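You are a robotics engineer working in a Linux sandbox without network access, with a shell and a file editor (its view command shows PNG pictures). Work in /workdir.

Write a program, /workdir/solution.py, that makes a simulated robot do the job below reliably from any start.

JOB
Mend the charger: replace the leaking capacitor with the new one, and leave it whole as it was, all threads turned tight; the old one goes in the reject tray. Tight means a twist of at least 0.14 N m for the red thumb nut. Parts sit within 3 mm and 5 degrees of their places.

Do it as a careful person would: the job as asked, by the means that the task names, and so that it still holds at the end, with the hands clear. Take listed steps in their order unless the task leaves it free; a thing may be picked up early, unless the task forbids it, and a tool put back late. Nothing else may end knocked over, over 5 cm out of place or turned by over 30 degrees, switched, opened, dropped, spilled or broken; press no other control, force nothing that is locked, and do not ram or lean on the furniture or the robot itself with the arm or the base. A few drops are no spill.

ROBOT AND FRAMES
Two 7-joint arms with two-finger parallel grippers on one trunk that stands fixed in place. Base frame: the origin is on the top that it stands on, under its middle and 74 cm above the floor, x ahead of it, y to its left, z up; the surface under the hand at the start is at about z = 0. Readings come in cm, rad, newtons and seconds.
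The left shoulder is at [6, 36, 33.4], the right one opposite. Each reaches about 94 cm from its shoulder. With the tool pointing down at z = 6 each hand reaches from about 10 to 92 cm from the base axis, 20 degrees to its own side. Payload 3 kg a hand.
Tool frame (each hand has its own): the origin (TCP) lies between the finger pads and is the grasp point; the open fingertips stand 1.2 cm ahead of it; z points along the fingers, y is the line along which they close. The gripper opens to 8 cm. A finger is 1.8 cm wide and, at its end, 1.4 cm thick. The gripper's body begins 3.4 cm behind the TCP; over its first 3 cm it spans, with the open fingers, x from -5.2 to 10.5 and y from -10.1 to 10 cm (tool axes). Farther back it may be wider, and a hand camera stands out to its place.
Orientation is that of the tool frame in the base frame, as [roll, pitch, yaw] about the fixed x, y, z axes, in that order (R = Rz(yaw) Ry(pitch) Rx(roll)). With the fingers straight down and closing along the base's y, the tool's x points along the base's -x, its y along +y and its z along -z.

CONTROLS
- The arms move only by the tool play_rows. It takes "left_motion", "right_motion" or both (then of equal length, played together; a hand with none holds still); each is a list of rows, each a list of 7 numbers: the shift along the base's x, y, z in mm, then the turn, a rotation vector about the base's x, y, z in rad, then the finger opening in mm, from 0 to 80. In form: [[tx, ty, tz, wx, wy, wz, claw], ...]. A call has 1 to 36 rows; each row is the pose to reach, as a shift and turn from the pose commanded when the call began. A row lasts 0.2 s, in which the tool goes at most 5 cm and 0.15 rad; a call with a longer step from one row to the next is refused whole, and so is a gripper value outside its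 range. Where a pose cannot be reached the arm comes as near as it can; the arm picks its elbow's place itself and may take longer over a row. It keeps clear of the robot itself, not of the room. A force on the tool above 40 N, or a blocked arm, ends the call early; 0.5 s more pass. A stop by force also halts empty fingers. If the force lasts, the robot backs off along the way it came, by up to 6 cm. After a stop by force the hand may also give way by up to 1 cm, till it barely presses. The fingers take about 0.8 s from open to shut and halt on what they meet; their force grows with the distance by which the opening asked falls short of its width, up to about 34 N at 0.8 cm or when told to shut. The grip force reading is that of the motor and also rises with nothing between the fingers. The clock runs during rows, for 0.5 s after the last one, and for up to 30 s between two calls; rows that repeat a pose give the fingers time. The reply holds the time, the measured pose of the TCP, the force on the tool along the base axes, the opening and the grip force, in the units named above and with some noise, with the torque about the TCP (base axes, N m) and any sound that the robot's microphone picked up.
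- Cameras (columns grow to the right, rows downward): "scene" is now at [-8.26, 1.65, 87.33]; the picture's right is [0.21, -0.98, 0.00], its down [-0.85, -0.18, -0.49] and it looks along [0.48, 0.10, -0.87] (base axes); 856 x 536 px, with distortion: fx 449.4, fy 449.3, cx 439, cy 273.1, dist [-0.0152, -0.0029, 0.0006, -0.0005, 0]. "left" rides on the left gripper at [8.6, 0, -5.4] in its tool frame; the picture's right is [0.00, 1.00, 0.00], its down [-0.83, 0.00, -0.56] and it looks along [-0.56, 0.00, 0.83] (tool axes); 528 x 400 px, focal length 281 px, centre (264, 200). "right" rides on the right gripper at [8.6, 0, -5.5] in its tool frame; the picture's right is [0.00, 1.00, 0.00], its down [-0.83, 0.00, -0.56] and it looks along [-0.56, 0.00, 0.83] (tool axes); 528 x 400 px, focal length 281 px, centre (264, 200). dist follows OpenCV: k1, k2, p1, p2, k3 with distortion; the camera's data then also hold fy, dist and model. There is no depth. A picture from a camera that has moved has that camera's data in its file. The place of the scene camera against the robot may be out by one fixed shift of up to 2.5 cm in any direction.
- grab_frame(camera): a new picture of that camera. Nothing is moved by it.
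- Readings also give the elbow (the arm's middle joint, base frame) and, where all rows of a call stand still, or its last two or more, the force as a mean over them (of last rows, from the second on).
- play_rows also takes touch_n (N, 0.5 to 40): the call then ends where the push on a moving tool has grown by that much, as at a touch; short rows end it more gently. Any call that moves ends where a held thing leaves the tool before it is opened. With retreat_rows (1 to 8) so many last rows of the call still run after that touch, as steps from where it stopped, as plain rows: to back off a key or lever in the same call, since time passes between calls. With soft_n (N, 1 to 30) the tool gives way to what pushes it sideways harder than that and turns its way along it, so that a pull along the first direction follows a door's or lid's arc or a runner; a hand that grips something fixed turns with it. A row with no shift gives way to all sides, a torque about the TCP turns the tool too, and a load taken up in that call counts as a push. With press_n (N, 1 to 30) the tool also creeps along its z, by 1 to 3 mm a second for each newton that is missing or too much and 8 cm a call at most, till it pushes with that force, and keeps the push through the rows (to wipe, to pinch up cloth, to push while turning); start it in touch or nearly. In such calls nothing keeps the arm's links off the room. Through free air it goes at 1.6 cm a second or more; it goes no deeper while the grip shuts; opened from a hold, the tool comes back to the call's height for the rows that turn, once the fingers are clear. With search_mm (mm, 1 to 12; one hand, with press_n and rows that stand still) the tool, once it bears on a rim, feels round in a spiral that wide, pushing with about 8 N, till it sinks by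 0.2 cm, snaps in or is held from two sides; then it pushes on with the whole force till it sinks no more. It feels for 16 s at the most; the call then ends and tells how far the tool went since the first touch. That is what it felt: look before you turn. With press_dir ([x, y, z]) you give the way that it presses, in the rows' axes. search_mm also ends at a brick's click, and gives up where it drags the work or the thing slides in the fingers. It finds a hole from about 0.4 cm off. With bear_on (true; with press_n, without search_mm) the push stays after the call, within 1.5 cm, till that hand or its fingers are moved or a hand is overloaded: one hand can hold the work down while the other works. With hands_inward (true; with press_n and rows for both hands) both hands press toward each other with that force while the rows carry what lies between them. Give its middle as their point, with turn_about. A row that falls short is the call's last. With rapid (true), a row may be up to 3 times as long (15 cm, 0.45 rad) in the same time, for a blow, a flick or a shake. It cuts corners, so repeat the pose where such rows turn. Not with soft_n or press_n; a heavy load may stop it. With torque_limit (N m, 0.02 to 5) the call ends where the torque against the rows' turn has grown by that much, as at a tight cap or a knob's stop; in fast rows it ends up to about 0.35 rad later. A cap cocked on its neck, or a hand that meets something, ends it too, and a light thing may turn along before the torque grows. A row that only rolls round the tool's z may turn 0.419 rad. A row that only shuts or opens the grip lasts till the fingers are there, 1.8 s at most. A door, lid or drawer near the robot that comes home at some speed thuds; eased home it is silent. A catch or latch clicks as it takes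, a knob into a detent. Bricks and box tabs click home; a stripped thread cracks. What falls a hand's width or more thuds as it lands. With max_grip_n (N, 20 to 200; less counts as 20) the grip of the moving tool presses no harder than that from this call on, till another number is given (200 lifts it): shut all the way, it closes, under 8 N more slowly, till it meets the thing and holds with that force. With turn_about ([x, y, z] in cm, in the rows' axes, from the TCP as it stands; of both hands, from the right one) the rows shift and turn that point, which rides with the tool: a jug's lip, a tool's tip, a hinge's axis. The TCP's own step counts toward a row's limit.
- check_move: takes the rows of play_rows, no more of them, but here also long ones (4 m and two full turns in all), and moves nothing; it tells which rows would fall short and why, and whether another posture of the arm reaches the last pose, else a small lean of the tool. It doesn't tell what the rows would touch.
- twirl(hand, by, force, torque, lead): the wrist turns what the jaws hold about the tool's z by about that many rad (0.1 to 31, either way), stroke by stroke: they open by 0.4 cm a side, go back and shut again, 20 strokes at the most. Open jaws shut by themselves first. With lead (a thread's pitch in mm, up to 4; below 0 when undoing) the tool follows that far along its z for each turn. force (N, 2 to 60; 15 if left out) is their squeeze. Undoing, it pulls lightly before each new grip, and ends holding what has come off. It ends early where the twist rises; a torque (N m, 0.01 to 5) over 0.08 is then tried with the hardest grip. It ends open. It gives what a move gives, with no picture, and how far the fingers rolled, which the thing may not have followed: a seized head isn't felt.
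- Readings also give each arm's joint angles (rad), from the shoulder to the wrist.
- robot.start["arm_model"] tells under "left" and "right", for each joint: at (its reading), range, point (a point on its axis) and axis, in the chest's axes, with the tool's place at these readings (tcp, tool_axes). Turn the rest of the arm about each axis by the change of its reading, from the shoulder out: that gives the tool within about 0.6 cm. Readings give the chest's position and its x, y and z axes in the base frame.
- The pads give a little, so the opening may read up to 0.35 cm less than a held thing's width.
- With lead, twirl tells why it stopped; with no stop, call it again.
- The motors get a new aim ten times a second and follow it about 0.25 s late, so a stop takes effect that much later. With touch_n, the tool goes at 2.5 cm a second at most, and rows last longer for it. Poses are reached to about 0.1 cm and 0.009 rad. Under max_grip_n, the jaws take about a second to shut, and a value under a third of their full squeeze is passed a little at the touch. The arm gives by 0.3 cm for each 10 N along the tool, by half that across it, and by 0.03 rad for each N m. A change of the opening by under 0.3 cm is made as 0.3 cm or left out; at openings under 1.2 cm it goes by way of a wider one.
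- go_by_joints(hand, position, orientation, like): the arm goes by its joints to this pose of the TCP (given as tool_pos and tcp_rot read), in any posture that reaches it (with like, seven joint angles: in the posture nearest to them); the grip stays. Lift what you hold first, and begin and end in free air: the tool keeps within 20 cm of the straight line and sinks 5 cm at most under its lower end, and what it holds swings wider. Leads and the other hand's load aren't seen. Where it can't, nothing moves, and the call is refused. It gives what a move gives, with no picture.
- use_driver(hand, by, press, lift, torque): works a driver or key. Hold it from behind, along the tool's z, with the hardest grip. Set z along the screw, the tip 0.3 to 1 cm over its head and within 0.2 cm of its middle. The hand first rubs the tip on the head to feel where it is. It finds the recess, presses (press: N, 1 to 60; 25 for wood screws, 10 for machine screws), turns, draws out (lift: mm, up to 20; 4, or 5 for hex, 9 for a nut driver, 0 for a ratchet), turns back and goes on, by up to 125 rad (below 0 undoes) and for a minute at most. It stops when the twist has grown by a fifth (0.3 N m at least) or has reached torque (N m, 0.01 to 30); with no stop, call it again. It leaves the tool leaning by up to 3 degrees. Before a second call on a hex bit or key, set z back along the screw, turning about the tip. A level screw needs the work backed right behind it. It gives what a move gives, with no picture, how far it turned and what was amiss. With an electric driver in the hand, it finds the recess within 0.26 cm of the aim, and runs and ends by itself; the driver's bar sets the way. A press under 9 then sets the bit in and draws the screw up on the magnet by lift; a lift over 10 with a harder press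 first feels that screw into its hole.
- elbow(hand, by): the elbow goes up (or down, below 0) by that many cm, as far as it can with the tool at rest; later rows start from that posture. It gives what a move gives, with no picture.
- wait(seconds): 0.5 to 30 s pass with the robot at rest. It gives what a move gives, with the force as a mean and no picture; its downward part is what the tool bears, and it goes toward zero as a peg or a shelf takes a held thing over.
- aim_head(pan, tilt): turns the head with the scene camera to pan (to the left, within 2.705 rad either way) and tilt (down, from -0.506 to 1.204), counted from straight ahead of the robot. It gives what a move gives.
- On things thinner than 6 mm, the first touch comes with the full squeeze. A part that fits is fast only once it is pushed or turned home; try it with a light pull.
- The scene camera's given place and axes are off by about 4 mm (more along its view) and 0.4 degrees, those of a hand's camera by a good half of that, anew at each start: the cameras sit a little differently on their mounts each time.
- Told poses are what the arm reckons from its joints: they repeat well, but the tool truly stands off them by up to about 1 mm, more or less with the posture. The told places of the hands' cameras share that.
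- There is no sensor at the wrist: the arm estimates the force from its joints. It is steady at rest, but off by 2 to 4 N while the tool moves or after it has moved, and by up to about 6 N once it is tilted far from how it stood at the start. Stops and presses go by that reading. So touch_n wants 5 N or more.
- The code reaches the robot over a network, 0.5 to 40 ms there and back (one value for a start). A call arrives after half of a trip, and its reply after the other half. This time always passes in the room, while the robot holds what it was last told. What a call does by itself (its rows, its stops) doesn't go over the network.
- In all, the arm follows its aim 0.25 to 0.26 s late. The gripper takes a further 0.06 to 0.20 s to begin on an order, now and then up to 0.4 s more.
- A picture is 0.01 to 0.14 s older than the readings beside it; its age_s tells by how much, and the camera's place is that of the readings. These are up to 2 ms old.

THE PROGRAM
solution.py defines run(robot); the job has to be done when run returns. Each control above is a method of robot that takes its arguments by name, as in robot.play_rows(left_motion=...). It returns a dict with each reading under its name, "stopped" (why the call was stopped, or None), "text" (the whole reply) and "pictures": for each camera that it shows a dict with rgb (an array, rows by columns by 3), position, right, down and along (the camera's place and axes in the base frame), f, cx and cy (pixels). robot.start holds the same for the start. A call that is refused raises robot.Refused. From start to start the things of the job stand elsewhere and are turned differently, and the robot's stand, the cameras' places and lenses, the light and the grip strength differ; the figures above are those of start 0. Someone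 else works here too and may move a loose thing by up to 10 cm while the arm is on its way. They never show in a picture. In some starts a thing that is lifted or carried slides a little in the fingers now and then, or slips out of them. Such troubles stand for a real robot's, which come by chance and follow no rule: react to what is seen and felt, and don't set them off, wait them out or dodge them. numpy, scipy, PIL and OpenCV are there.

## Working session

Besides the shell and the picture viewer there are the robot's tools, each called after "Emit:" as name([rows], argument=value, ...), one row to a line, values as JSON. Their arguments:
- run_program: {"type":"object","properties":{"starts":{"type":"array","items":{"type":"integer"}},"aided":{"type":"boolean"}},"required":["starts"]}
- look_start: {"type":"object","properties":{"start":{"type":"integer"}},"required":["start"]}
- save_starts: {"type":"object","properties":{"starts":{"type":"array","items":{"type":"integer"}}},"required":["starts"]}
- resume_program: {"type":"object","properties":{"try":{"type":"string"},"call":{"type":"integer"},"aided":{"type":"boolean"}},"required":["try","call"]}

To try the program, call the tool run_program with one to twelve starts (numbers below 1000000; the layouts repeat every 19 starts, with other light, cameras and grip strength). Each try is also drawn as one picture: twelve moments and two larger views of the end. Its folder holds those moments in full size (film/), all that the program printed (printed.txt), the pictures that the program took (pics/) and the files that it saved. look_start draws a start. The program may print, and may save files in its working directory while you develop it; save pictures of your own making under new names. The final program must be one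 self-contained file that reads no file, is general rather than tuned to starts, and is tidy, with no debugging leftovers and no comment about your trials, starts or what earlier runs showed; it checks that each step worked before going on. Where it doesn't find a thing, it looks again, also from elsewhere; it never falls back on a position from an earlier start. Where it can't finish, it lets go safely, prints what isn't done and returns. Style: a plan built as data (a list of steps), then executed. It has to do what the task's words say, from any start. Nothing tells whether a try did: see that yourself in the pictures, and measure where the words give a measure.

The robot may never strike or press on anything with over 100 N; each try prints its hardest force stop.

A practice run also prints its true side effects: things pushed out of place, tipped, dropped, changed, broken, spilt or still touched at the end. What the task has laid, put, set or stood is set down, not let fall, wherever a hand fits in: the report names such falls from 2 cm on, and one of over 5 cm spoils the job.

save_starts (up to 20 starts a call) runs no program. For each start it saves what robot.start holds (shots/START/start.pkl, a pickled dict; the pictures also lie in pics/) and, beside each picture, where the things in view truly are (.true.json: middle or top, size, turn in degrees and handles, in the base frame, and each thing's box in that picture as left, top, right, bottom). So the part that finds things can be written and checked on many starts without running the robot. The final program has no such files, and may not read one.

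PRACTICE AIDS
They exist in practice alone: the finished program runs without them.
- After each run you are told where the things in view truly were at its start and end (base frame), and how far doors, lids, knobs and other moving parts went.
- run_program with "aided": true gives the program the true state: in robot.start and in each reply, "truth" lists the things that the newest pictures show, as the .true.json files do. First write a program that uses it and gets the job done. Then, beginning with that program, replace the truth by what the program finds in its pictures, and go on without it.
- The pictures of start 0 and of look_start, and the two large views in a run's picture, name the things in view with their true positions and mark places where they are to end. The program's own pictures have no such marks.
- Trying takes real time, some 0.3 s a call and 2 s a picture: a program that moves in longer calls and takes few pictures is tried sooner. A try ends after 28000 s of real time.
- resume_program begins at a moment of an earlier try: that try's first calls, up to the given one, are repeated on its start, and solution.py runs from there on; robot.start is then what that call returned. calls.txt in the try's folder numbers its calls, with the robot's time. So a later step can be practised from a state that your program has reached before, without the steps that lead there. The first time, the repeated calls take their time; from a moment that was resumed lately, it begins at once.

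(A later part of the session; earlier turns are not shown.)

View /tmp/m.png

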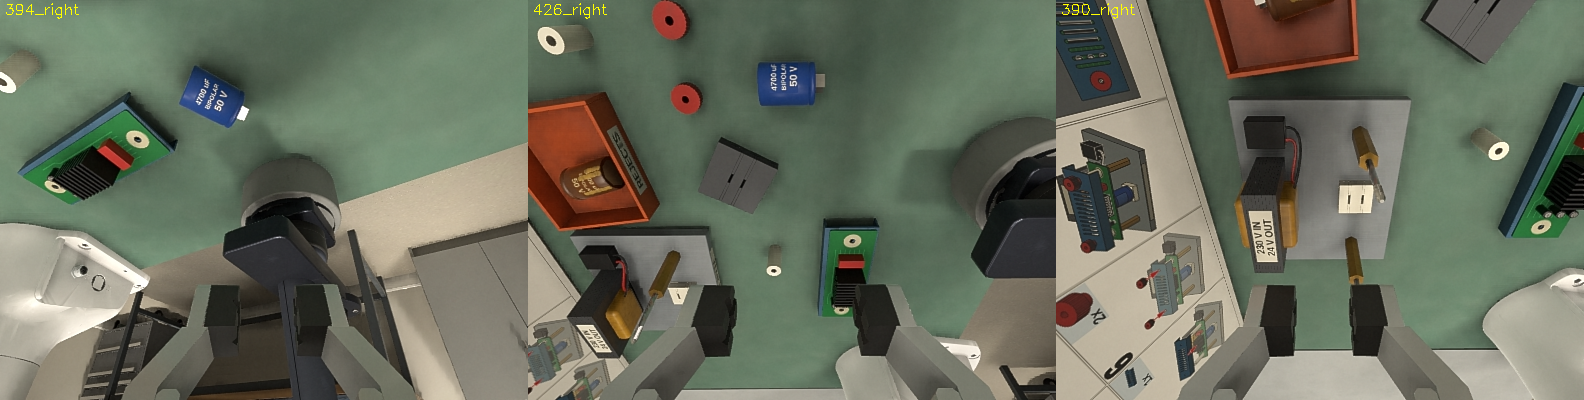

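```bash
cd /workdir; cat build.sh; wc -l src/*.py
```

```text
#!/bin/bash
# build.sh -> clean solution; build.sh x.py ... -> with dev hook and extra files
cd /workdir
if [ $# = 0 ]; then cat src/*.py > solution.py; else (cat src/*.py dev/hook.py; for f in "$@"; do cat dev/$f; done) > solution.py; fi
python3 -m py_compile solution.py
  102 src/a_head.py
  265 src/b_arm.py
  217 src/c_view.py
  243 src/d_parts.py
  230 src/e_find.py
  101 src/e_grasp.py
  620 src/f_work.py
   52 src/g_plan.py
 1830 total
```

```bash
cd /workdir; cat src/a_head.py src/b_arm.py
```

```text
"""Mend the charger: swap the leaking capacitor for the new one and close it up again.

The right hand does the work. The left hand takes the new capacitor off the bench and passes
it over end first, so that the right hand holds it upright. Everything is found with the hand
cameras, by fitting the outlines of the parts to the pictures.

Lengths are in cm and angles in rad. A pose is a 4 x 4 matrix in the base frame.
"""
import copy
import heapq
import itertools
import math
from collections import namedtuple
from dataclasses import dataclass

import cv2
import numpy as np
from scipy.ndimage import map_coordinates
from scipy.optimize import least_squares
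from scipy.spatial.transform import Rotation


class Trouble(Exception):
    """Something did not work; the step may be tried again."""


class Astray(Trouble):
    """A thing is out of sight or out of reach."""


# ---------------------------------------------------------------- poses

deg = math.radians
UPRIGHT = np.eye(4)
FLIP = np.diag([-1.0, 1.0, -1.0, 1.0])


def shift(x=0.0, y=0.0, z=0.0):
    pose = np.eye(4)
    pose[:3, 3] = x, y, z
    return pose


def turn(x=0.0, y=0.0, z=0.0):
    """The turn by a rotation vector."""
    pose = np.eye(4)
    pose[:3, :3] = Rotation.from_rotvec([x, y, z]).as_matrix()
    return pose


def nudge(step):
    """The pose of a shift (first three numbers) and a turn (last three)."""
    return shift(*step[:3]) @ turn(*step[3:])


def inverse(pose):
    return np.linalg.inv(pose)


def place_of(pose):
    return pose[:3, 3].copy()


def turn_of(pose):
    return Rotation.from_matrix(pose[:3, :3]).as_rotvec()


def yaw_of(pose):
    return math.atan2(pose[1, 0], pose[0, 0])


def tilt_of(pose):
    return math.acos(np.clip(pose[2, 2], -1, 1))


def carry(pose, points):
    return np.asarray(points, float) @ pose[:3, :3].T + pose[:3, 3]


def level(x, y, z, yaw):
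    return shift(x, y, z) @ turn(z=yaw)


def at_height(pose, z):
    return shift(z=z - pose[2, 3]) @ pose


def raised(pose, by):
    return shift(z=by) @ pose


def apart(a, b):
    """Distance and angle between two poses."""
    return np.linalg.norm(a[:3, 3] - b[:3, 3]), np.linalg.norm(turn_of(a @ inverse(b)))


def unit(vector):
    return vector / np.maximum(np.linalg.norm(vector, axis=-1, keepdims=True), 1e-9)


def wrap(angle, period=2 * math.pi):
    return (angle + period / 2) % period - period / 2


# ---------------------------------------------------------------- arms

TRAVEL = 18.0       # height of the tool at which whatever it carries clears the charger
RESTING = 29.0      # height of the tool at rest
NEAREST = 30.0      # how near to its own shoulder a hand works well
FARTHEST = 68.0     # and how far from it
ROLL = 2.15         # how far its last joint may stand from the middle
SQUEEZE = 0.9       # how far under a part's width the fingers are sent to hold it
PLAY = 1.5          # how much wider than a part they stand on the way to it
HUB = (26.0, 2.0)   # a place over which either hand has room to turn and to rise


class Station:
    """The robot and its newest readings."""

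    def __init__(self, robot):
        self.robot, self.readings = robot, robot.start

    def call(self, control, **arguments):
        try:
            reply = getattr(self.robot, control)(**arguments)
        except self.robot.Refused as refusal:
            raise Trouble(f"{control} was refused: {refusal}") from refusal
        self.readings = {**self.readings, **reply}
        return reply


class Arm:
    """One arm with its gripper and its camera."""

    def __init__(self, station, side, travel, berth, front, way_out, stretch):
        model = station.readings["arm_model"][side]
        self.station, self.side = station, side
        self.travel = travel        # the height at which it crosses the bench
        self.berth = berth          # how far its hand keeps from the other arm's shoulder
        self.front = front          # a bearing along which it has room to stretch
        self.way_out = way_out      # the bearings by which it swings to its place of rest
        self.shoulder = np.add(model["point"][0], station.readings["chest position"])
        self.outward = math.copysign(1.0, self.shoulder[1])
        self.rest = self.tucked(way_out[-1], RESTING) @ shift(-stretch)
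        self.roll_middle = np.mean(model["range"][6])
        self.opening = min(8.0, self.gap)
        self.mount = np.zeros(6)    # how the camera truly sits against its told place
        self.white = None           # the mat's colour as this camera sees it
        self.load = None            # the part in the fingers

    def read(self, name):
        return np.array(self.station.readings[f"{self.side}_{name}"], float)

    @property
    def pose(self):
        pose = shift(*self.read("tool_pos"))
        pose[:3, :3] = Rotation.from_euler("xyz", self.read("tcp_rot")).as_matrix()
        return pose

    @property
    def gap(self):
        return float(self.read("finger_gap"))

    def look(self):
        picture = self.station.call("grab_frame", camera=self.side)["pictures"][self.side]
        if self.white is None:
            self.white = mat_colour(picture["rgb"])
        return View(picture, self)

    def reach_to(self, pose):
        """The level line from the shoulder to the wrist of a tool pose."""
        return (carry(pose, [0, 0, -21]) - self.shoulder)[:2]

    def bearing(self, pose):
        return math.atan2(*self.reach_to(pose)[::-1])

    def roll_at(self, pose):
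        """The last joint's angle from its middle, with the tool pointing down at this pose."""
        return wrap(self.bearing(pose) - yaw_of(pose @ FLIP) + self.outward * self.roll_middle)

    def rolled(self, pose, roll):
        """A downward pose, turned so that the last joint stands this far from its middle."""
        return pose @ turn(z=roll - self.roll_at(pose))

    def strain(self, pose):
        """How far a downward pose lies outside the range in which the arm moves freely."""
        own = np.linalg.norm(self.reach_to(pose))
        other = math.dist(pose[:2, 3], self.shoulder[:2] * [1, -1])
        roll = abs(self.roll_at(pose))
        return np.maximum([NEAREST - own, own - FARTHEST, self.berth - other, 10 * (roll - ROLL)], 0).sum()

    def tucked(self, bearing, height):
        """The pose near the shoulder in which the arm points along a bearing."""
        return level(*self.shoulder[:2], height, bearing) @ shift(NEAREST + 5.5) @ FLIP

    def path(self, goals, stride):
        """Poses for rows through the goals, rolling the way that the wrist has room."""
        start, poses = self.pose, []
        roll = -self.outward * (self.read("joint angles")[6] - self.roll_middle)
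        for goal in goals:
            axis = np.cross(start[:3, 2], goal[:3, 2])
            lean = math.atan2(np.linalg.norm(axis), start[:3, 2] @ goal[:3, 2])
            leaning = unit(axis) * lean
            twist = yaw_of(inverse(turn(*leaning) @ start) @ goal)
            roll += self.bearing(goal) - self.bearing(start)
            twist = wrap(roll + twist) - roll
            roll += twist
            way = place_of(goal) - place_of(start)
            count = math.ceil(max(np.linalg.norm(way) / stride, (lean + abs(twist)) / 0.14, 1))
            for part in np.r_[np.arange(1, count + 1) / count, 1.0]:
                pose = turn(*(leaning * part)) @ start @ turn(z=twist * part)
                pose[:3, 3] = place_of(start) + way * part
                poses.append(pose)
            start = goal
        return poses

    def rows(self, origin, poses):
        """The rows that lead through the poses; their turns count on past half a circle."""
        rows, last = [], np.zeros(3)
        for pose in poses:
            turned = turn_of(pose @ inverse(origin))
            last = min((turned, turned - 2 * math.pi * unit(turned)), key=lambda way: np.linalg.norm(way - last))
            rows.append([float(v) for v in (*10 * (place_of(pose) - place_of(origin)), *last, 10 * self.opening)])
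        return rows

    def play(self, rows, **options):
        reply = self.station.call("play_rows", **{f"{self.side}_motion": rows}, **options)
        if self.has_lost_load():
            raise Trouble(f"the {self.load.name} slipped out of the fingers")
        return reply

    def stand(self, **options):
        """Play rows that stand still."""
        return self.play(self.rows(UPRIGHT, [UPRIGHT] * 2), **options)

    def has_lost_load(self):
        return self.load is not None and self.gap < self.opening + 0.35

    def move(self, *goals, stride=3.5, touch=None):
        """Go through the goals in straight lines. With touch, do so in one call and tell if something was met."""
        origin, options = self.pose, {}
        if touch:
            stride, options = max(stride, apart(origin, goals[-1])[0] / 34), {"touch_n": touch}
        poses = self.path(goals, stride)
        for first in range(0, len(poses), 36):
            batch = poses[first:first + 36]
            reply = self.play(self.rows(origin, batch), **options)
            if reply["stopped"] and touch:
                return True
            if reply["stopped"]:
                raise Trouble(f"the {self.side} hand was stopped: {reply['stopped']}")
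            distance, angle = apart(self.pose, batch[-1])
            if "out of reach" in reply["text"] and (distance > 0.5 or angle > 0.05):
                raise Trouble(f"the {self.side} hand cannot reach {place_of(batch[-1]).round()}")
            origin = batch[-1]
        return False

    def route(self, start, goal, height=None):
        """The way up, across and down to a goal, bending round the arm's own shoulder."""
        height = height or max(self.travel, goal[2, 3])
        ends = [[at_height(pose, height)] if pose[2, 3] < height - 0.5 else [] for pose in (start, goal)]
        line = np.linspace(place_of(start), place_of(goal), 30)[:, :2] - self.shoulder[:2]
        x, y = line[np.linalg.norm(line, axis=1).argmin()]
        bends = []
        if math.hypot(x, y) < min(NEAREST, *np.linalg.norm(line[[0, -1]], axis=1)) - 1:
            first, last = self.bearing(start), self.bearing(goal)
            bearings = np.linspace(first, last, 2 + math.ceil(abs(last - first) / deg(45)))
            bends = [self.tucked(bearing, height) for bearing in bearings[1:-1]]
        return (*ends[0], *bends, *ends[1], goal)

    def open_route(self, goal):
        """A route that the arm can follow to a goal; None if there is none.

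        If need be it goes by way of the hub, and sets out aslant from under the other arm's shoulder.
        """
        start = self.pose
        low, high = np.clip(start[2, 3], TRAVEL, self.travel), max(self.travel, goal[2, 3])
        inward, outward = (shift(*HUB - pose[:2, 3]) @ at_height(pose, z) for pose, z in ((start, low), (goal, high)))
        aslant = shift(*5 * unit(HUB - start[:2, 3]), 4) @ start
        onward = (outward, *self.route(outward, goal))
        for route in (self.route(start, goal), (*self.route(start, inward, low), *onward),
                      (aslant, *self.route(aslant, inward, low), *onward)):
            poses = self.path(route, 3.5)
            picked = np.linspace(0, len(poses) - 1, min(len(poses), 36)).round().astype(int)
            rows = self.rows(start, [poses[i] for i in picked])
            if "fall short" not in self.station.call("check_move", **{f"{self.side}_motion": rows})["text"]:
                return route
        return None

    def can_reach(self, goal):
        return self.open_route(goal) is not None

    def fly(self, goal):
        """Go to a goal over the top of everything, with the elbow up."""
        along, elbow = unit(self.reach_to(self.pose)), self.read("elbow") - self.shoulder
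        if abs(along[0] * elbow[1] - along[1] * elbow[0]) > 8:
            self.station.call("elbow", hand=self.side, by=30)
        self.move(*self.open_route(goal) or self.route(self.pose, goal))

    def go_by_joints(self, pose, bearing, bends):
        """Go to a pose in the arm's plain posture, with its shoulder, elbow and wrist bent about so."""
        shoulder, elbow, wrist = bends
        self.station.call("go_by_joints", hand=self.side, position=place_of(pose).tolist(),
                          orientation=Rotation.from_matrix(pose[:3, :3]).as_euler("xyz").tolist(),
                          like=[-self.outward * bearing, shoulder, 0, elbow, 0, wrist, 0])

    def swing(self, bearings):
        """Turn about the shoulder from bearing to bearing."""
        for bearing in bearings:
            self.go_by_joints(self.tucked(bearing, RESTING), bearing, (-0.6, 2.7, 1.0))

    def untwist(self):
        """Roll the upper arm back if it has rolled over; it has room for that while it stands upright."""
        if abs(self.read("joint angles")[2]) > 1.5:
            pose = level(*self.shoulder[:2], 37, self.front) @ shift(52) @ FLIP
            self.fly(pose)
            self.go_by_joints(pose, self.front, (-0.15, 2.1, 1.15))

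    def is_resting(self):
        return apart(self.pose, self.rest)[0] < 2

    def retire(self):
        """Go to the place of rest, with the hand and the elbow out of the other arm's way."""
        if not self.is_resting():
            self.untwist()
            self.fly(self.tucked(self.way_out[0], RESTING))
            self.swing(self.way_out)
            self.move(self.rest)

    def wake(self):
        """Get ready to move over the bench."""
        if self.is_resting():
            self.move(self.tucked(self.way_out[-1], RESTING))
            self.swing(self.way_out[-2::-1])
        self.untwist()

    def settle(self, goal):
        """Go to a goal nearby and take up what the joints' friction leaves of the move."""
        for _ in range(3):
            self.move(goal, stride=1.5)
            distance, angle = apart(self.pose, goal)
            if distance < 0.07 and angle < 0.008:
                return

    def grip(self, opening):
        """Set the opening and tell the gap that results."""
        self.opening = opening
        self.stand()
        return self.gap

    def twirl(self, by, **options):
        reply = self.station.call("twirl", hand=self.side, by=by, **options)
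        self.opening = self.gap - (SQUEEZE if "still held" in reply["text"] else 0.0)
        return reply

    def wring(self):
        """Turn on with the hardest grip, so far that the fingers slip; tell the twist that this took."""
        def twists(*steps):
            for step in steps:
                self.move(self.pose @ turn(z=step))
                yield self.read("torque")[2]

        opening, idle = self.opening, np.mean([*twists(*[-0.17] * 8, 0.04, 0.04)])
        self.grip(0.0)
        loaded = np.convolve([*twists(*[0.08] * 16)], np.ones(3) / 3, "valid").max()
        self.grip(opening)
        return loaded - idle
```

```bash
cd /workdir; cat src/e_grasp.py src/g_plan.py; sed -n 1,250p src/f_work.py
```

```text
# ---------------------------------------------------------------- grasps

# How the tool may lean about the line along which it closes; beyond, its camera or motor meets the bench.
LEANS = [turn(y=deg(lean)) @ FLIP for lean in sorted(range(-25, 46, 5), key=abs)]
TOPPLING = deg(22)  # the tilt from which a part that is let go still settles upright
FIT, PASS, MOVE = "fit it", "pass it over", "move it"

Grasp = namedtuple("Grasp", "arm tool width use")


def gripping(kind, pose, spot, yaw, lean=0.0, aside=0.0):
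    """The tool pose at a spot of a loose part, high enough for the fingertips to clear what it lies on."""
    x, y, z = carry(pose, spot) + [0, 0, 0.2 * is_lying(pose)]
    least = lowest(kind, pose) + 1.2 * math.cos(lean) + 0.9 * abs(math.sin(lean)) + 0.25
    return level(x, y, max(z, least), yaw) @ shift(aside) @ turn(y=lean) @ FLIP


def is_upturned(kind, pose):
    return not kind.is_round and pose[2, 2] < -0.7


def pinches_of(kind, pose):
    return kind.upturned if is_upturned(kind, pose) else kind.pinches


def is_passed_over(kind, pose):
    """Whether a part that lies so is best taken by the left hand and handed to the right."""
    return is_upturned(kind, pose) or (kind in (NEW_CAPACITOR, SLEEVE) and abs(pose[2, 2]) < 0.2)


def proper_grasp(kind, pose):
    """The tool pose that leads to fitting a loose part with the least ado."""
    heading, spots = heading_of(kind, pose), [pinch.spot for pinch in pinches_of(kind, pose)]
    if kind.is_round and is_passed_over(kind, pose):
        return gripping(kind, pose, min(spots), heading)
    return gripping(kind, pose, spots[0], heading, deg(45) * (pose[2, 2] < 0.7))


def all_grasps(kind, pose):
    """Tool poses that grip a loose part, each with the fingers' gap and whether it is the grip for fitting."""
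    heading, on_end = heading_of(kind, pose), kind.is_round and abs(pose[2, 2]) > 0.97
    for pinch, angle, lean, aside in itertools.product(
            pinches_of(kind, pose), range(0, 360, 30 if on_end else 180), (0, 25, -25, 45), (0, 0.5, -0.5)):
        if not (on_end and pinch.lengthwise):
            yaw = heading + deg(angle + 90 * pinch.lengthwise)
            is_plain = pinch is kind.pinches[0] and lean == aside == 0 and (on_end or angle == 0)
            yield (gripping(kind, pose, pinch.spot, yaw, deg(lean), aside), pinch.width,
                   is_plain and tilt_of(pose) < deg(5) and kind is not NEW_CAPACITOR)


def least_tilt(hold):
    """How near to upright the hand can bring a part that it holds so."""
    return min(tilt_of(lean @ hold) for lean in LEANS)


def grounded(kind, pose):
    """The pose shifted so that the part touches the bench with its middle over the origin."""
    return shift(*-middle_of(kind, pose)[:2], -lowest(kind, pose)) @ pose


def landing(kind, hold):
    """The pose over the origin in which a part that is held so is let go, and the one that it comes to rest in."""
    poses, rest = [lean @ hold for lean in LEANS], kind.rests[0]
    if is_lying(rest) or (kind.is_round and least_tilt(hold) > TOPPLING):
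        pose, rest = min(poses, key=lambda pose: round(abs(pose[2, 2]), 1)), next(filter(is_lying, kind.rests))
    elif least_tilt(hold) > deg(100):
        pose, rest = max(poses, key=tilt_of), kind.rests[-1]
    else:
        pose = min(poses, key=tilt_of)
    heading = 0.0 if kind.is_round and not is_lying(rest) else heading_of(kind, pose)
    return grounded(kind, turn(z=-heading) @ pose), rest


def awkwardness(arm, tool, width, relief):
    """How badly a tool pose suits an arm and its open hand; zero if there is room all round."""
    hand = hand_points(tool, width + PLAY)
    from_mast = np.linalg.norm(hand[:, :2], axis=1).min()
    return arm.strain(tool) + dips(relief, hand).sum() + 2 * max(7.5 - from_mast, 0)


def finger_room(kind, pose):
    """The strip of mat where the fingers go round a part."""
    return carry(proper_grasp(kind, pose), box(0.7, (kind.width + PLAY) / 2 + 1.5, (0, 0))) * [1, 1, 0]


def footprint(kind, pose):
    """Points all over the mat that a part covers, and a little beyond."""
    x, y = np.abs(np.vstack(solids_of(kind, pose))[:, :2]).max(axis=0) + 0.4
    return np.array(lattice(np.linspace(-x, x, int(2 * x) + 2), np.linspace(-y, y, int(2 * y) + 2), 0))


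def cheapest_first(offers, toll):
    """Sorted pairs of a cost and a choice, sorted anew with a toll added, which is worked out only as needed."""
    waiting = []
    for number, (cost, choice) in enumerate(offers):
        while waiting and waiting[0][0] <= cost:
            yield heapq.heappop(waiting)[::2]
        heapq.heappush(waiting, (cost + toll(choice), number, choice))
    yield from (offer[::2] for offer in sorted(waiting))


# ---------------------------------------------------------------- the plan

Step = namedtuple("Step", "words action part", defaults=(None,))

PLAN = [
    Step("look over the bench", Mender.survey),
    Step("measure the right camera's mount", Mender.calibrate_right),
    Step("measure the left camera's mount", Mender.calibrate_left),
    Step("choose where to put the parts down", Mender.share_out_the_mat),
    Step("undo the first thumb nut", Mender.take_off, "first nut"),
    Step("undo the second thumb nut", Mender.take_off, "second nut"),
    Step("lift off the guard", Mender.take_off, "guard"),
    Step("lift off the first sleeve", Mender.take_off, "first sleeve"),
    Step("lift off the second sleeve", Mender.take_off, "second sleeve"),
    Step("lift off the board", Mender.take_off, "board"),
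    Step("put the leaking capacitor in the reject tray", Mender.discard, "old capacitor"),
    Step("gather what has gone astray", Mender.gather),
    Step("plug in the new capacitor", Mender.plug_in, "new capacitor"),
    Step("put the board back", Mender.put_back, "board"),
    Step("put the second sleeve back", Mender.put_back, "second sleeve"),
    Step("put the first sleeve back", Mender.put_back, "first sleeve"),
    Step("put the guard back", Mender.put_back, "guard"),
    Step("turn the second thumb nut tight", Mender.screw_on, "second nut"),
    Step("turn the first thumb nut tight", Mender.screw_on, "first nut"),
    Step("take the hands away", Mender.stand_back),
]
TRIES = 14


def carry_out(mender, step):
    """Do one step, trying again after a trouble; tell whether it is done."""
    for attempt in range(TRIES):
        try:
            if attempt:
                mender.recover()
            step.action(mender, *([step.part] if step.part else []))
            return True
        except (Trouble, ValueError, cv2.error) as trouble:
            print(f"While trying to {step.words}: {trouble}.")
    return False


def run(robot):
    mender = Mender(robot)
    for number, step in enumerate(PLAN):
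        if not carry_out(mender, step):
            print("Not done: " + "; ".join(left.words for left in PLAN[number:]) + ".")
            carry_out(mender, Step("let go", Mender.give_up))
            return
    print("The charger is mended.")


# ---------------------------------------------------------------- the work

def camera_at(x, y, z, yaw, tilt=0.0):
    """The tool pose that brings the camera to a place, looking ahead along the yaw."""
    return level(x, y, z, yaw) @ turn(y=tilt) @ FLIP @ shift(-8.6, 0, 5.45)


AHEAD = deg(90)     # the right hand's handiest yaw
LOOKOUTS = [camera_at(x, y, z, deg(yaw), deg(tilt)) for x, y, z, yaw, tilt in (
    (26, -6, 40, 90, 25), (30, 17, 35, 90, 5), (38, 12, 35, 180, 10),
    (36, -10, 35, 180, 10), (34, 26, 33, 150, 10), (16, 12, 36, 30, 15), (40, 0, 38, 90, 20))]
SIDES = (0, 60, -60, 30, -30, 90, -90, 120, -120)
CALIBRATION = ((225, 8, 23.5), (180, 7, 26), (135, 9, 23.5), (45, 7, 26), (5, 8, 23.5), (90, 11, 23.5))
HAND_OVER = level(38, 0, 28, -AHEAD) @ turn(y=deg(-45)) @ FLIP
TURN_OVER = level(36, 0, 35, -AHEAD) @ turn(y=deg(-67.5)) @ FLIP
MOUNTED = (0.3, 0.3, 0.3, 0.005, 0.005, 0.005)
MEASURED = (0.08, 0.08, 0.05, 0, 0, 0.005)
AS_GRIPPED = (0.04, 0.2, 1.0, 0.01, 0.01, 0.01)
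PASSED_OVER = (0.3, 0.2, 1.0, 0.01, 0.01, 0.01)
SWAYING = (0.5, 0.2, 1.0, 0.01, 0.15, 0.01)
IN_HAND = {NUT: (NUT.patches, AS_GRIPPED), SLEEVE: (SLEEVE_IN_SHADE, AS_GRIPPED), NEW_CAPACITOR: (BARREL, PASSED_OVER)}
TOUCH = 7.0         # N
LEAD = 0.8          # mm a turn
THREAD = 0.5        # how far a nut rises till it leaves its thread
SNUG = 0.2          # N m at which the running down of a nut ends
TIGHT = 0.2         # N m that a nut has to bear: 0.14, and a margin for the wrist's coarse reading
ENTRY = {NEW_CAPACITOR: SOCKET_TOP + 0.7, BOARD: STUD_TOP, SLEEVE: STUD_TOP, GUARD: STUD_TOP - 1.45, NUT: STUD_TOP}


class Mender:
    """The steps of the job."""

    def __init__(self, robot):
        station = Station(robot)
        self.left = Arm(station, "left", RESTING, berth=24, front=deg(-15), way_out=[0, deg(65), deg(130)], stretch=14)
        self.right = Arm(station, "right", TRAVEL, berth=17, front=deg(35), way_out=[deg(20), deg(-35)], stretch=0)
        self.bench = Bench()

    # ------------------------------------------------------------ looking

    def call_on(self, arm):
        """Get one arm ready for work, with the other at rest."""
        (self.left if arm is self.right else self.right).retire()
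        arm.wake()

    def can_reach(self, arm, pose):
        self.call_on(arm)
        return arm.can_reach(pose)

    def look(self, arm):
        """A view beyond what the hand holds."""
        return arm.look().ignoring(arm.load.solids if arm.load else [])

    def look_from(self, arm, pose):
        self.call_on(arm)
        arm.fly(pose)
        view = self.look(arm)
        self.bench.note(view)
        return view

    def views_of(self, spot, back, *arms):
        """Views of a spot from several sides, steep ones first and cramped ones last, taken as they are asked for."""
        tall, offers = grown(self.bench.relief(), -12), []
        for arm, slant, angle in itertools.product(arms or (self.right, self.left), (0, 15, 30), SIDES):
            yaw = deg(angle) + (AHEAD if arm is self.right else 0.0)
            pose = level(*spot[:2], 0, yaw) @ turn(y=-deg(slant)) @ camera_at(-back, 0, TRAVEL + 5.5, 0)
            offers.append((arm, at_height(pose, TRAVEL)))
        for arm, pose in sorted(offers, key=lambda offer: math.ceil(offer[0].strain(offer[1]))):
            if awkwardness(arm, pose, arm.gap, tall) <= min(arm.strain(pose), 4) and self.can_reach(arm, pose):
                yield self.look_from(arm, pose)

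    def lookouts(self, thing):
        """Views for a search, first of the place where a thing was lost and then of the whole bench."""
        if thing.last_seen is not None:
            yield from itertools.islice(self.views_of(place_of(thing.last_seen), 8.0), 3)
        yield from (self.look_from(self.right, pose) for pose in LOOKOUTS if self.can_reach(self.right, pose))

    def search(self, thing):
        """Look for a thing whose place is not known, going close to whatever may be it; return the last view."""
        examined = []
        for lookout in self.lookouts(thing):
            for sighting in self.bench.sightings(thing, [lookout]):
                spot = middle_of(thing.kind, sighting.pose)
                if sighting.support > 0.4 and all(math.dist(spot[:2], other[:2]) > 3 for other in examined):
                    examined.append(spot)
                    view = self.examine(thing, spot, lookout)
                    if view:
                        return view
        raise Astray(f"the {thing.name} is nowhere to be seen")

    def examine(self, thing, spot, lookout):
        """Measure from two sides how a thing lies at a spot; return the last view if it is truly there."""
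        earlier = []
        for view in itertools.chain(itertools.islice(self.views_of(spot, 5.0 + radius_of(thing.kind)), 3), [lookout]):
            for other in earlier:
                fits = self.bench.sightings(thing, [other, view], near=spot) if other.arm is view.arm else []
                if fits and fits[0].support > 0.55:
                    thing.is_found_at(fits[0].pose)
                    return view
            earlier.append(view)
        return None

    def find(self, thing):
        """Measure from close by where a thing lies, searching for it if it has gone; return the last view."""
        if thing.offset is not None:
            for view in itertools.islice(self.views_of(thing.middle, 3.0 + radius_of(thing.kind)), 2):
                if self.bench.follow(thing, view):
                    return view
            thing.lose()
        return self.search(thing)

    def confirm(self, thing, view):
        """The pose in which a view shows a thing that should not have moved since it was found."""
        fits = self.bench.fits(thing, [thing.pose], [view], ON_BENCH, reaches=(20, 10, 5, 2))
        found = fits[0] if fits else Fit(thing.pose)
        distance, angle = apart(thing.pose, found.pose)
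        if found.support < 0.3 + 0.4 * distance or distance > 1.0 or angle > 0.35:
            raise Trouble(f"the {thing.name} is not where it was")
        return found.pose

    def gauge(self, part):
        """Measure how a part sits in the right hand, where it may have slid; return the view beyond it."""
        view, (patches, usual) = self.right.look(), IN_HAND.get(part.kind, (part.kind.patches, SWAYING))

        def best_fit(pose, slack):
            return max((fit(patches, raised(pose, -slid), [view], slack, self.right.pose, reaches=(14, 8, 4, 2))
                        for slid in (0, 0.7, 1.4, -0.5)), key=lambda found: found.support)

        plain, swayed = best_fit(part.pose, usual), best_fit(part.pose, SWAYING)
        if part.kind is NUT:
            inverted = best_fit(part.pose @ NUT.rests[-1], usual)
            if inverted.merit > plain.merit and inverted.support > 0.4:
                part.rides_on(self.right, inverted.pose)
                raise Trouble(f"the {part.name} is upside down")
        found = swayed if swayed.support > plain.support + 0.2 else plain
        if found.support < 0.4:
            raise Trouble(f"the {part.name} was not seen in the fingers")
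        part.rides_on(self.right, found.pose)
        return view.ignoring(part.solids)

    def gauge_blades(self, part):
        """Measure with the left camera how the blades of a held capacitor stand."""
        view = self.left.look()
        poses = [part.pose @ turn(z=deg(roll)) for roll in range(0, 180, 15)]
        ends = [fit(BLADE_END, pose, [view], (0.3, 0.3, 0.3, 0.02, 0.02, 2.0)) for pose in poses]
        tips = [fit(BLADE_TIPS, end.pose, [view], (0.1, 0.1, 0.1, 0, 0, 2.0), reaches=(4, 3, 3, 2)) for end in ends]
        found = max(tips, key=lambda found: found.support)
        if found.support < 0.55:
            raise Trouble(f"the blades of the {part.name} were not seen")
        part.rides_on(part.carrier, found.pose)

    # ------------------------------------------------------------ picking and placing

    def hover(self, arm, tool, part):
        """Fly to a place over a tool pose from which the hand can feel its way down."""
        depth = dips(self.bench.relief(without=part), hand_points(tool, arm.opening)).max()
        arm.fly(raised(tool, np.clip(TRAVEL - tool[2, 3], 4.0, 4.0 + depth)))

    def close_on(self, arm, part, tool, width):
        """Bring the open fingers round a part and shut them on it."""
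        if arm.move(tool @ shift(z=-0.3), stride=0.6, touch=TOUCH + 2):
            raise Trouble(f"the fingers met something on their way to the {part.name}")
        arm.settle(tool)
        if not -0.3 < arm.grip(width - SQUEEZE) - width < 0.8:
            arm.grip(width + PLAY)
            raise Trouble(f"the fingers missed the {part.name}")

    def take(self, arm, part):
        """Note that a part is in the fingers, which square it and centre it between them."""
        hold = inverse(arm.pose) @ part.pose
        closing = hold[1, :3]
        face = unit(closing * [1, 1, 0] if part.kind.is_round and abs(closing[2]) < 0.7 else closing.round())
        hold = turn(*np.cross(hold[:3, :3] @ face, [0, 1, 0])) @ hold
        part.carrier, part.offset, arm.load = arm, shift(y=-middle_of(part.kind, hold)[1]) @ hold, part

    def release(self, part, carrier):
        """Let go of a part, which then rides on the carrier, and draw the hand back."""
        arm = part.carrier
        part.rides_on(carrier, part.pose)
        arm.load, part.missed = None, []
        arm.grip(arm.opening + SQUEEZE + PLAY)
        arm.move(arm.pose @ shift(z=-3.0), stride=1.5)

    def choose_grasp(self, part, detour):
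        """The handiest grasp of a loose part; detour is the cost of one that only serves to move it.

        The height map errs on the high side, so a tighter grasp is allowed each time that none was found.
        """
        kind, relief = part.kind, self.bench.relief(without=part)
        own = piled_up(np.zeros_like(relief), part.solids)
        grasps = [Grasp(arm, tool, width, FIT if fits and arm is self.right else MOVE)
                  for tool, width, fits in all_grasps(kind, part.pose) for arm in (self.right, self.left)]
        if is_passed_over(kind, part.pose):
            grasps += [Grasp(self.left, proper_grasp(kind, pose), pinches_of(kind, pose)[0].width, PASS)
                       for pose in (part.pose, part.pose @ turn(z=math.pi))]

        def cost(arm, tool, width, use):
            total = 3 * (awkwardness(arm, tool, width, relief) + dips(own, carry(tool, HAND_BODY)).sum())
            total += part.misgiving(tool)
            if use is MOVE:
                tilt = 0.0 if is_lying(kind.rests[0]) else least_tilt(inverse(tool) @ part.pose)
                total += detour + 15 * tilt + 2 * tilt_of(tool @ FLIP) + math.dist(tool[:2, 3], part.middle[:2])
            return total

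        ranking = sorted(((cost(*grasp), grasp) for grasp in grasps),
                         key=lambda pair: (pair[0] // 5, pair[1].arm is self.left, pair[0]))
        for price, grasp in ranking[:80]:
            if price < 150 * min(1 + part.refusals, 4) and self.can_reach(grasp.arm, grasp.tool):
                return grasp
        part.refusals += 1
        raise Astray(f"neither hand can get at the {part.name}")

    def draw_out(self, part):
        """Draw a part that the fingers do not get round toward the open mat, under their shut tips."""
        relief, foot = self.bench.relief(without=part), lowest(part.kind, part.pose)
        top = shift(*part.middle[:2], np.vstack(part.solids)[:, 2].max() + 1.2)
        around = np.vstack([drum(radius, foot) for radius in (1, 2, 3, 4)]) + [*part.middle[:2], 0]
        ways = [(crowding(relief, around + way), shift(*way)) for way in drum(2.5, 0)[::2]]
        tools = [top @ turn(z=deg(yaw)) @ FLIP for yaw in range(0, 360, 15)]
        offers = [(cost + 3 * sum(awkwardness(arm, pose, -PLAY, relief) for pose in (tool, way @ tool)), arm, tool, way)
                  for cost, way in ways for tool in tools for arm in (self.right, self.left)]
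        for _, arm, tool, way in sorted(offers, key=lambda offer: offer[0] + 5 * (offer[1] is self.left))[:40]:
            if self.can_reach(arm, tool):
                opening = arm.opening
                arm.grip(0.0)
                self.hover(arm, tool, part)
                arm.move(raised(tool, -0.6), stride=0.2, touch=TOUCH)
                if arm.pose[2, 3] < tool[2, 3] + 0.4:
                    pressing = raised(arm.pose, -0.15)
                    arm.move(pressing, way @ pressing, stride=0.3, touch=2 * TOUCH)
                arm.move(raised(arm.pose, 4.0), stride=0.6)
                arm.grip(opening)
                return

    def pick_up(self, part, detour=10):
        """Lift a loose part, after a last look that it is still there; tell what the grasp is good for."""
        self.bench.follow_round(part, self.find(part))
        if len(part.missed) % 3 == 2 and lowest(part.kind, part.pose) < 2:
            self.draw_out(part)
            self.find(part)
        if self.bench.is_on_its_seat(part):
            part.carrier, part.offset = self.bench.charger, part.seat
            raise Trouble(f"the {part.name} has dropped onto its stud")
        arm, tool, width, use = self.choose_grasp(part, detour)
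        part.missed.append(tool)
        arm.grip(width + PLAY)
        self.hover(arm, tool, part)
        pose = self.confirm(part, arm.look())
```

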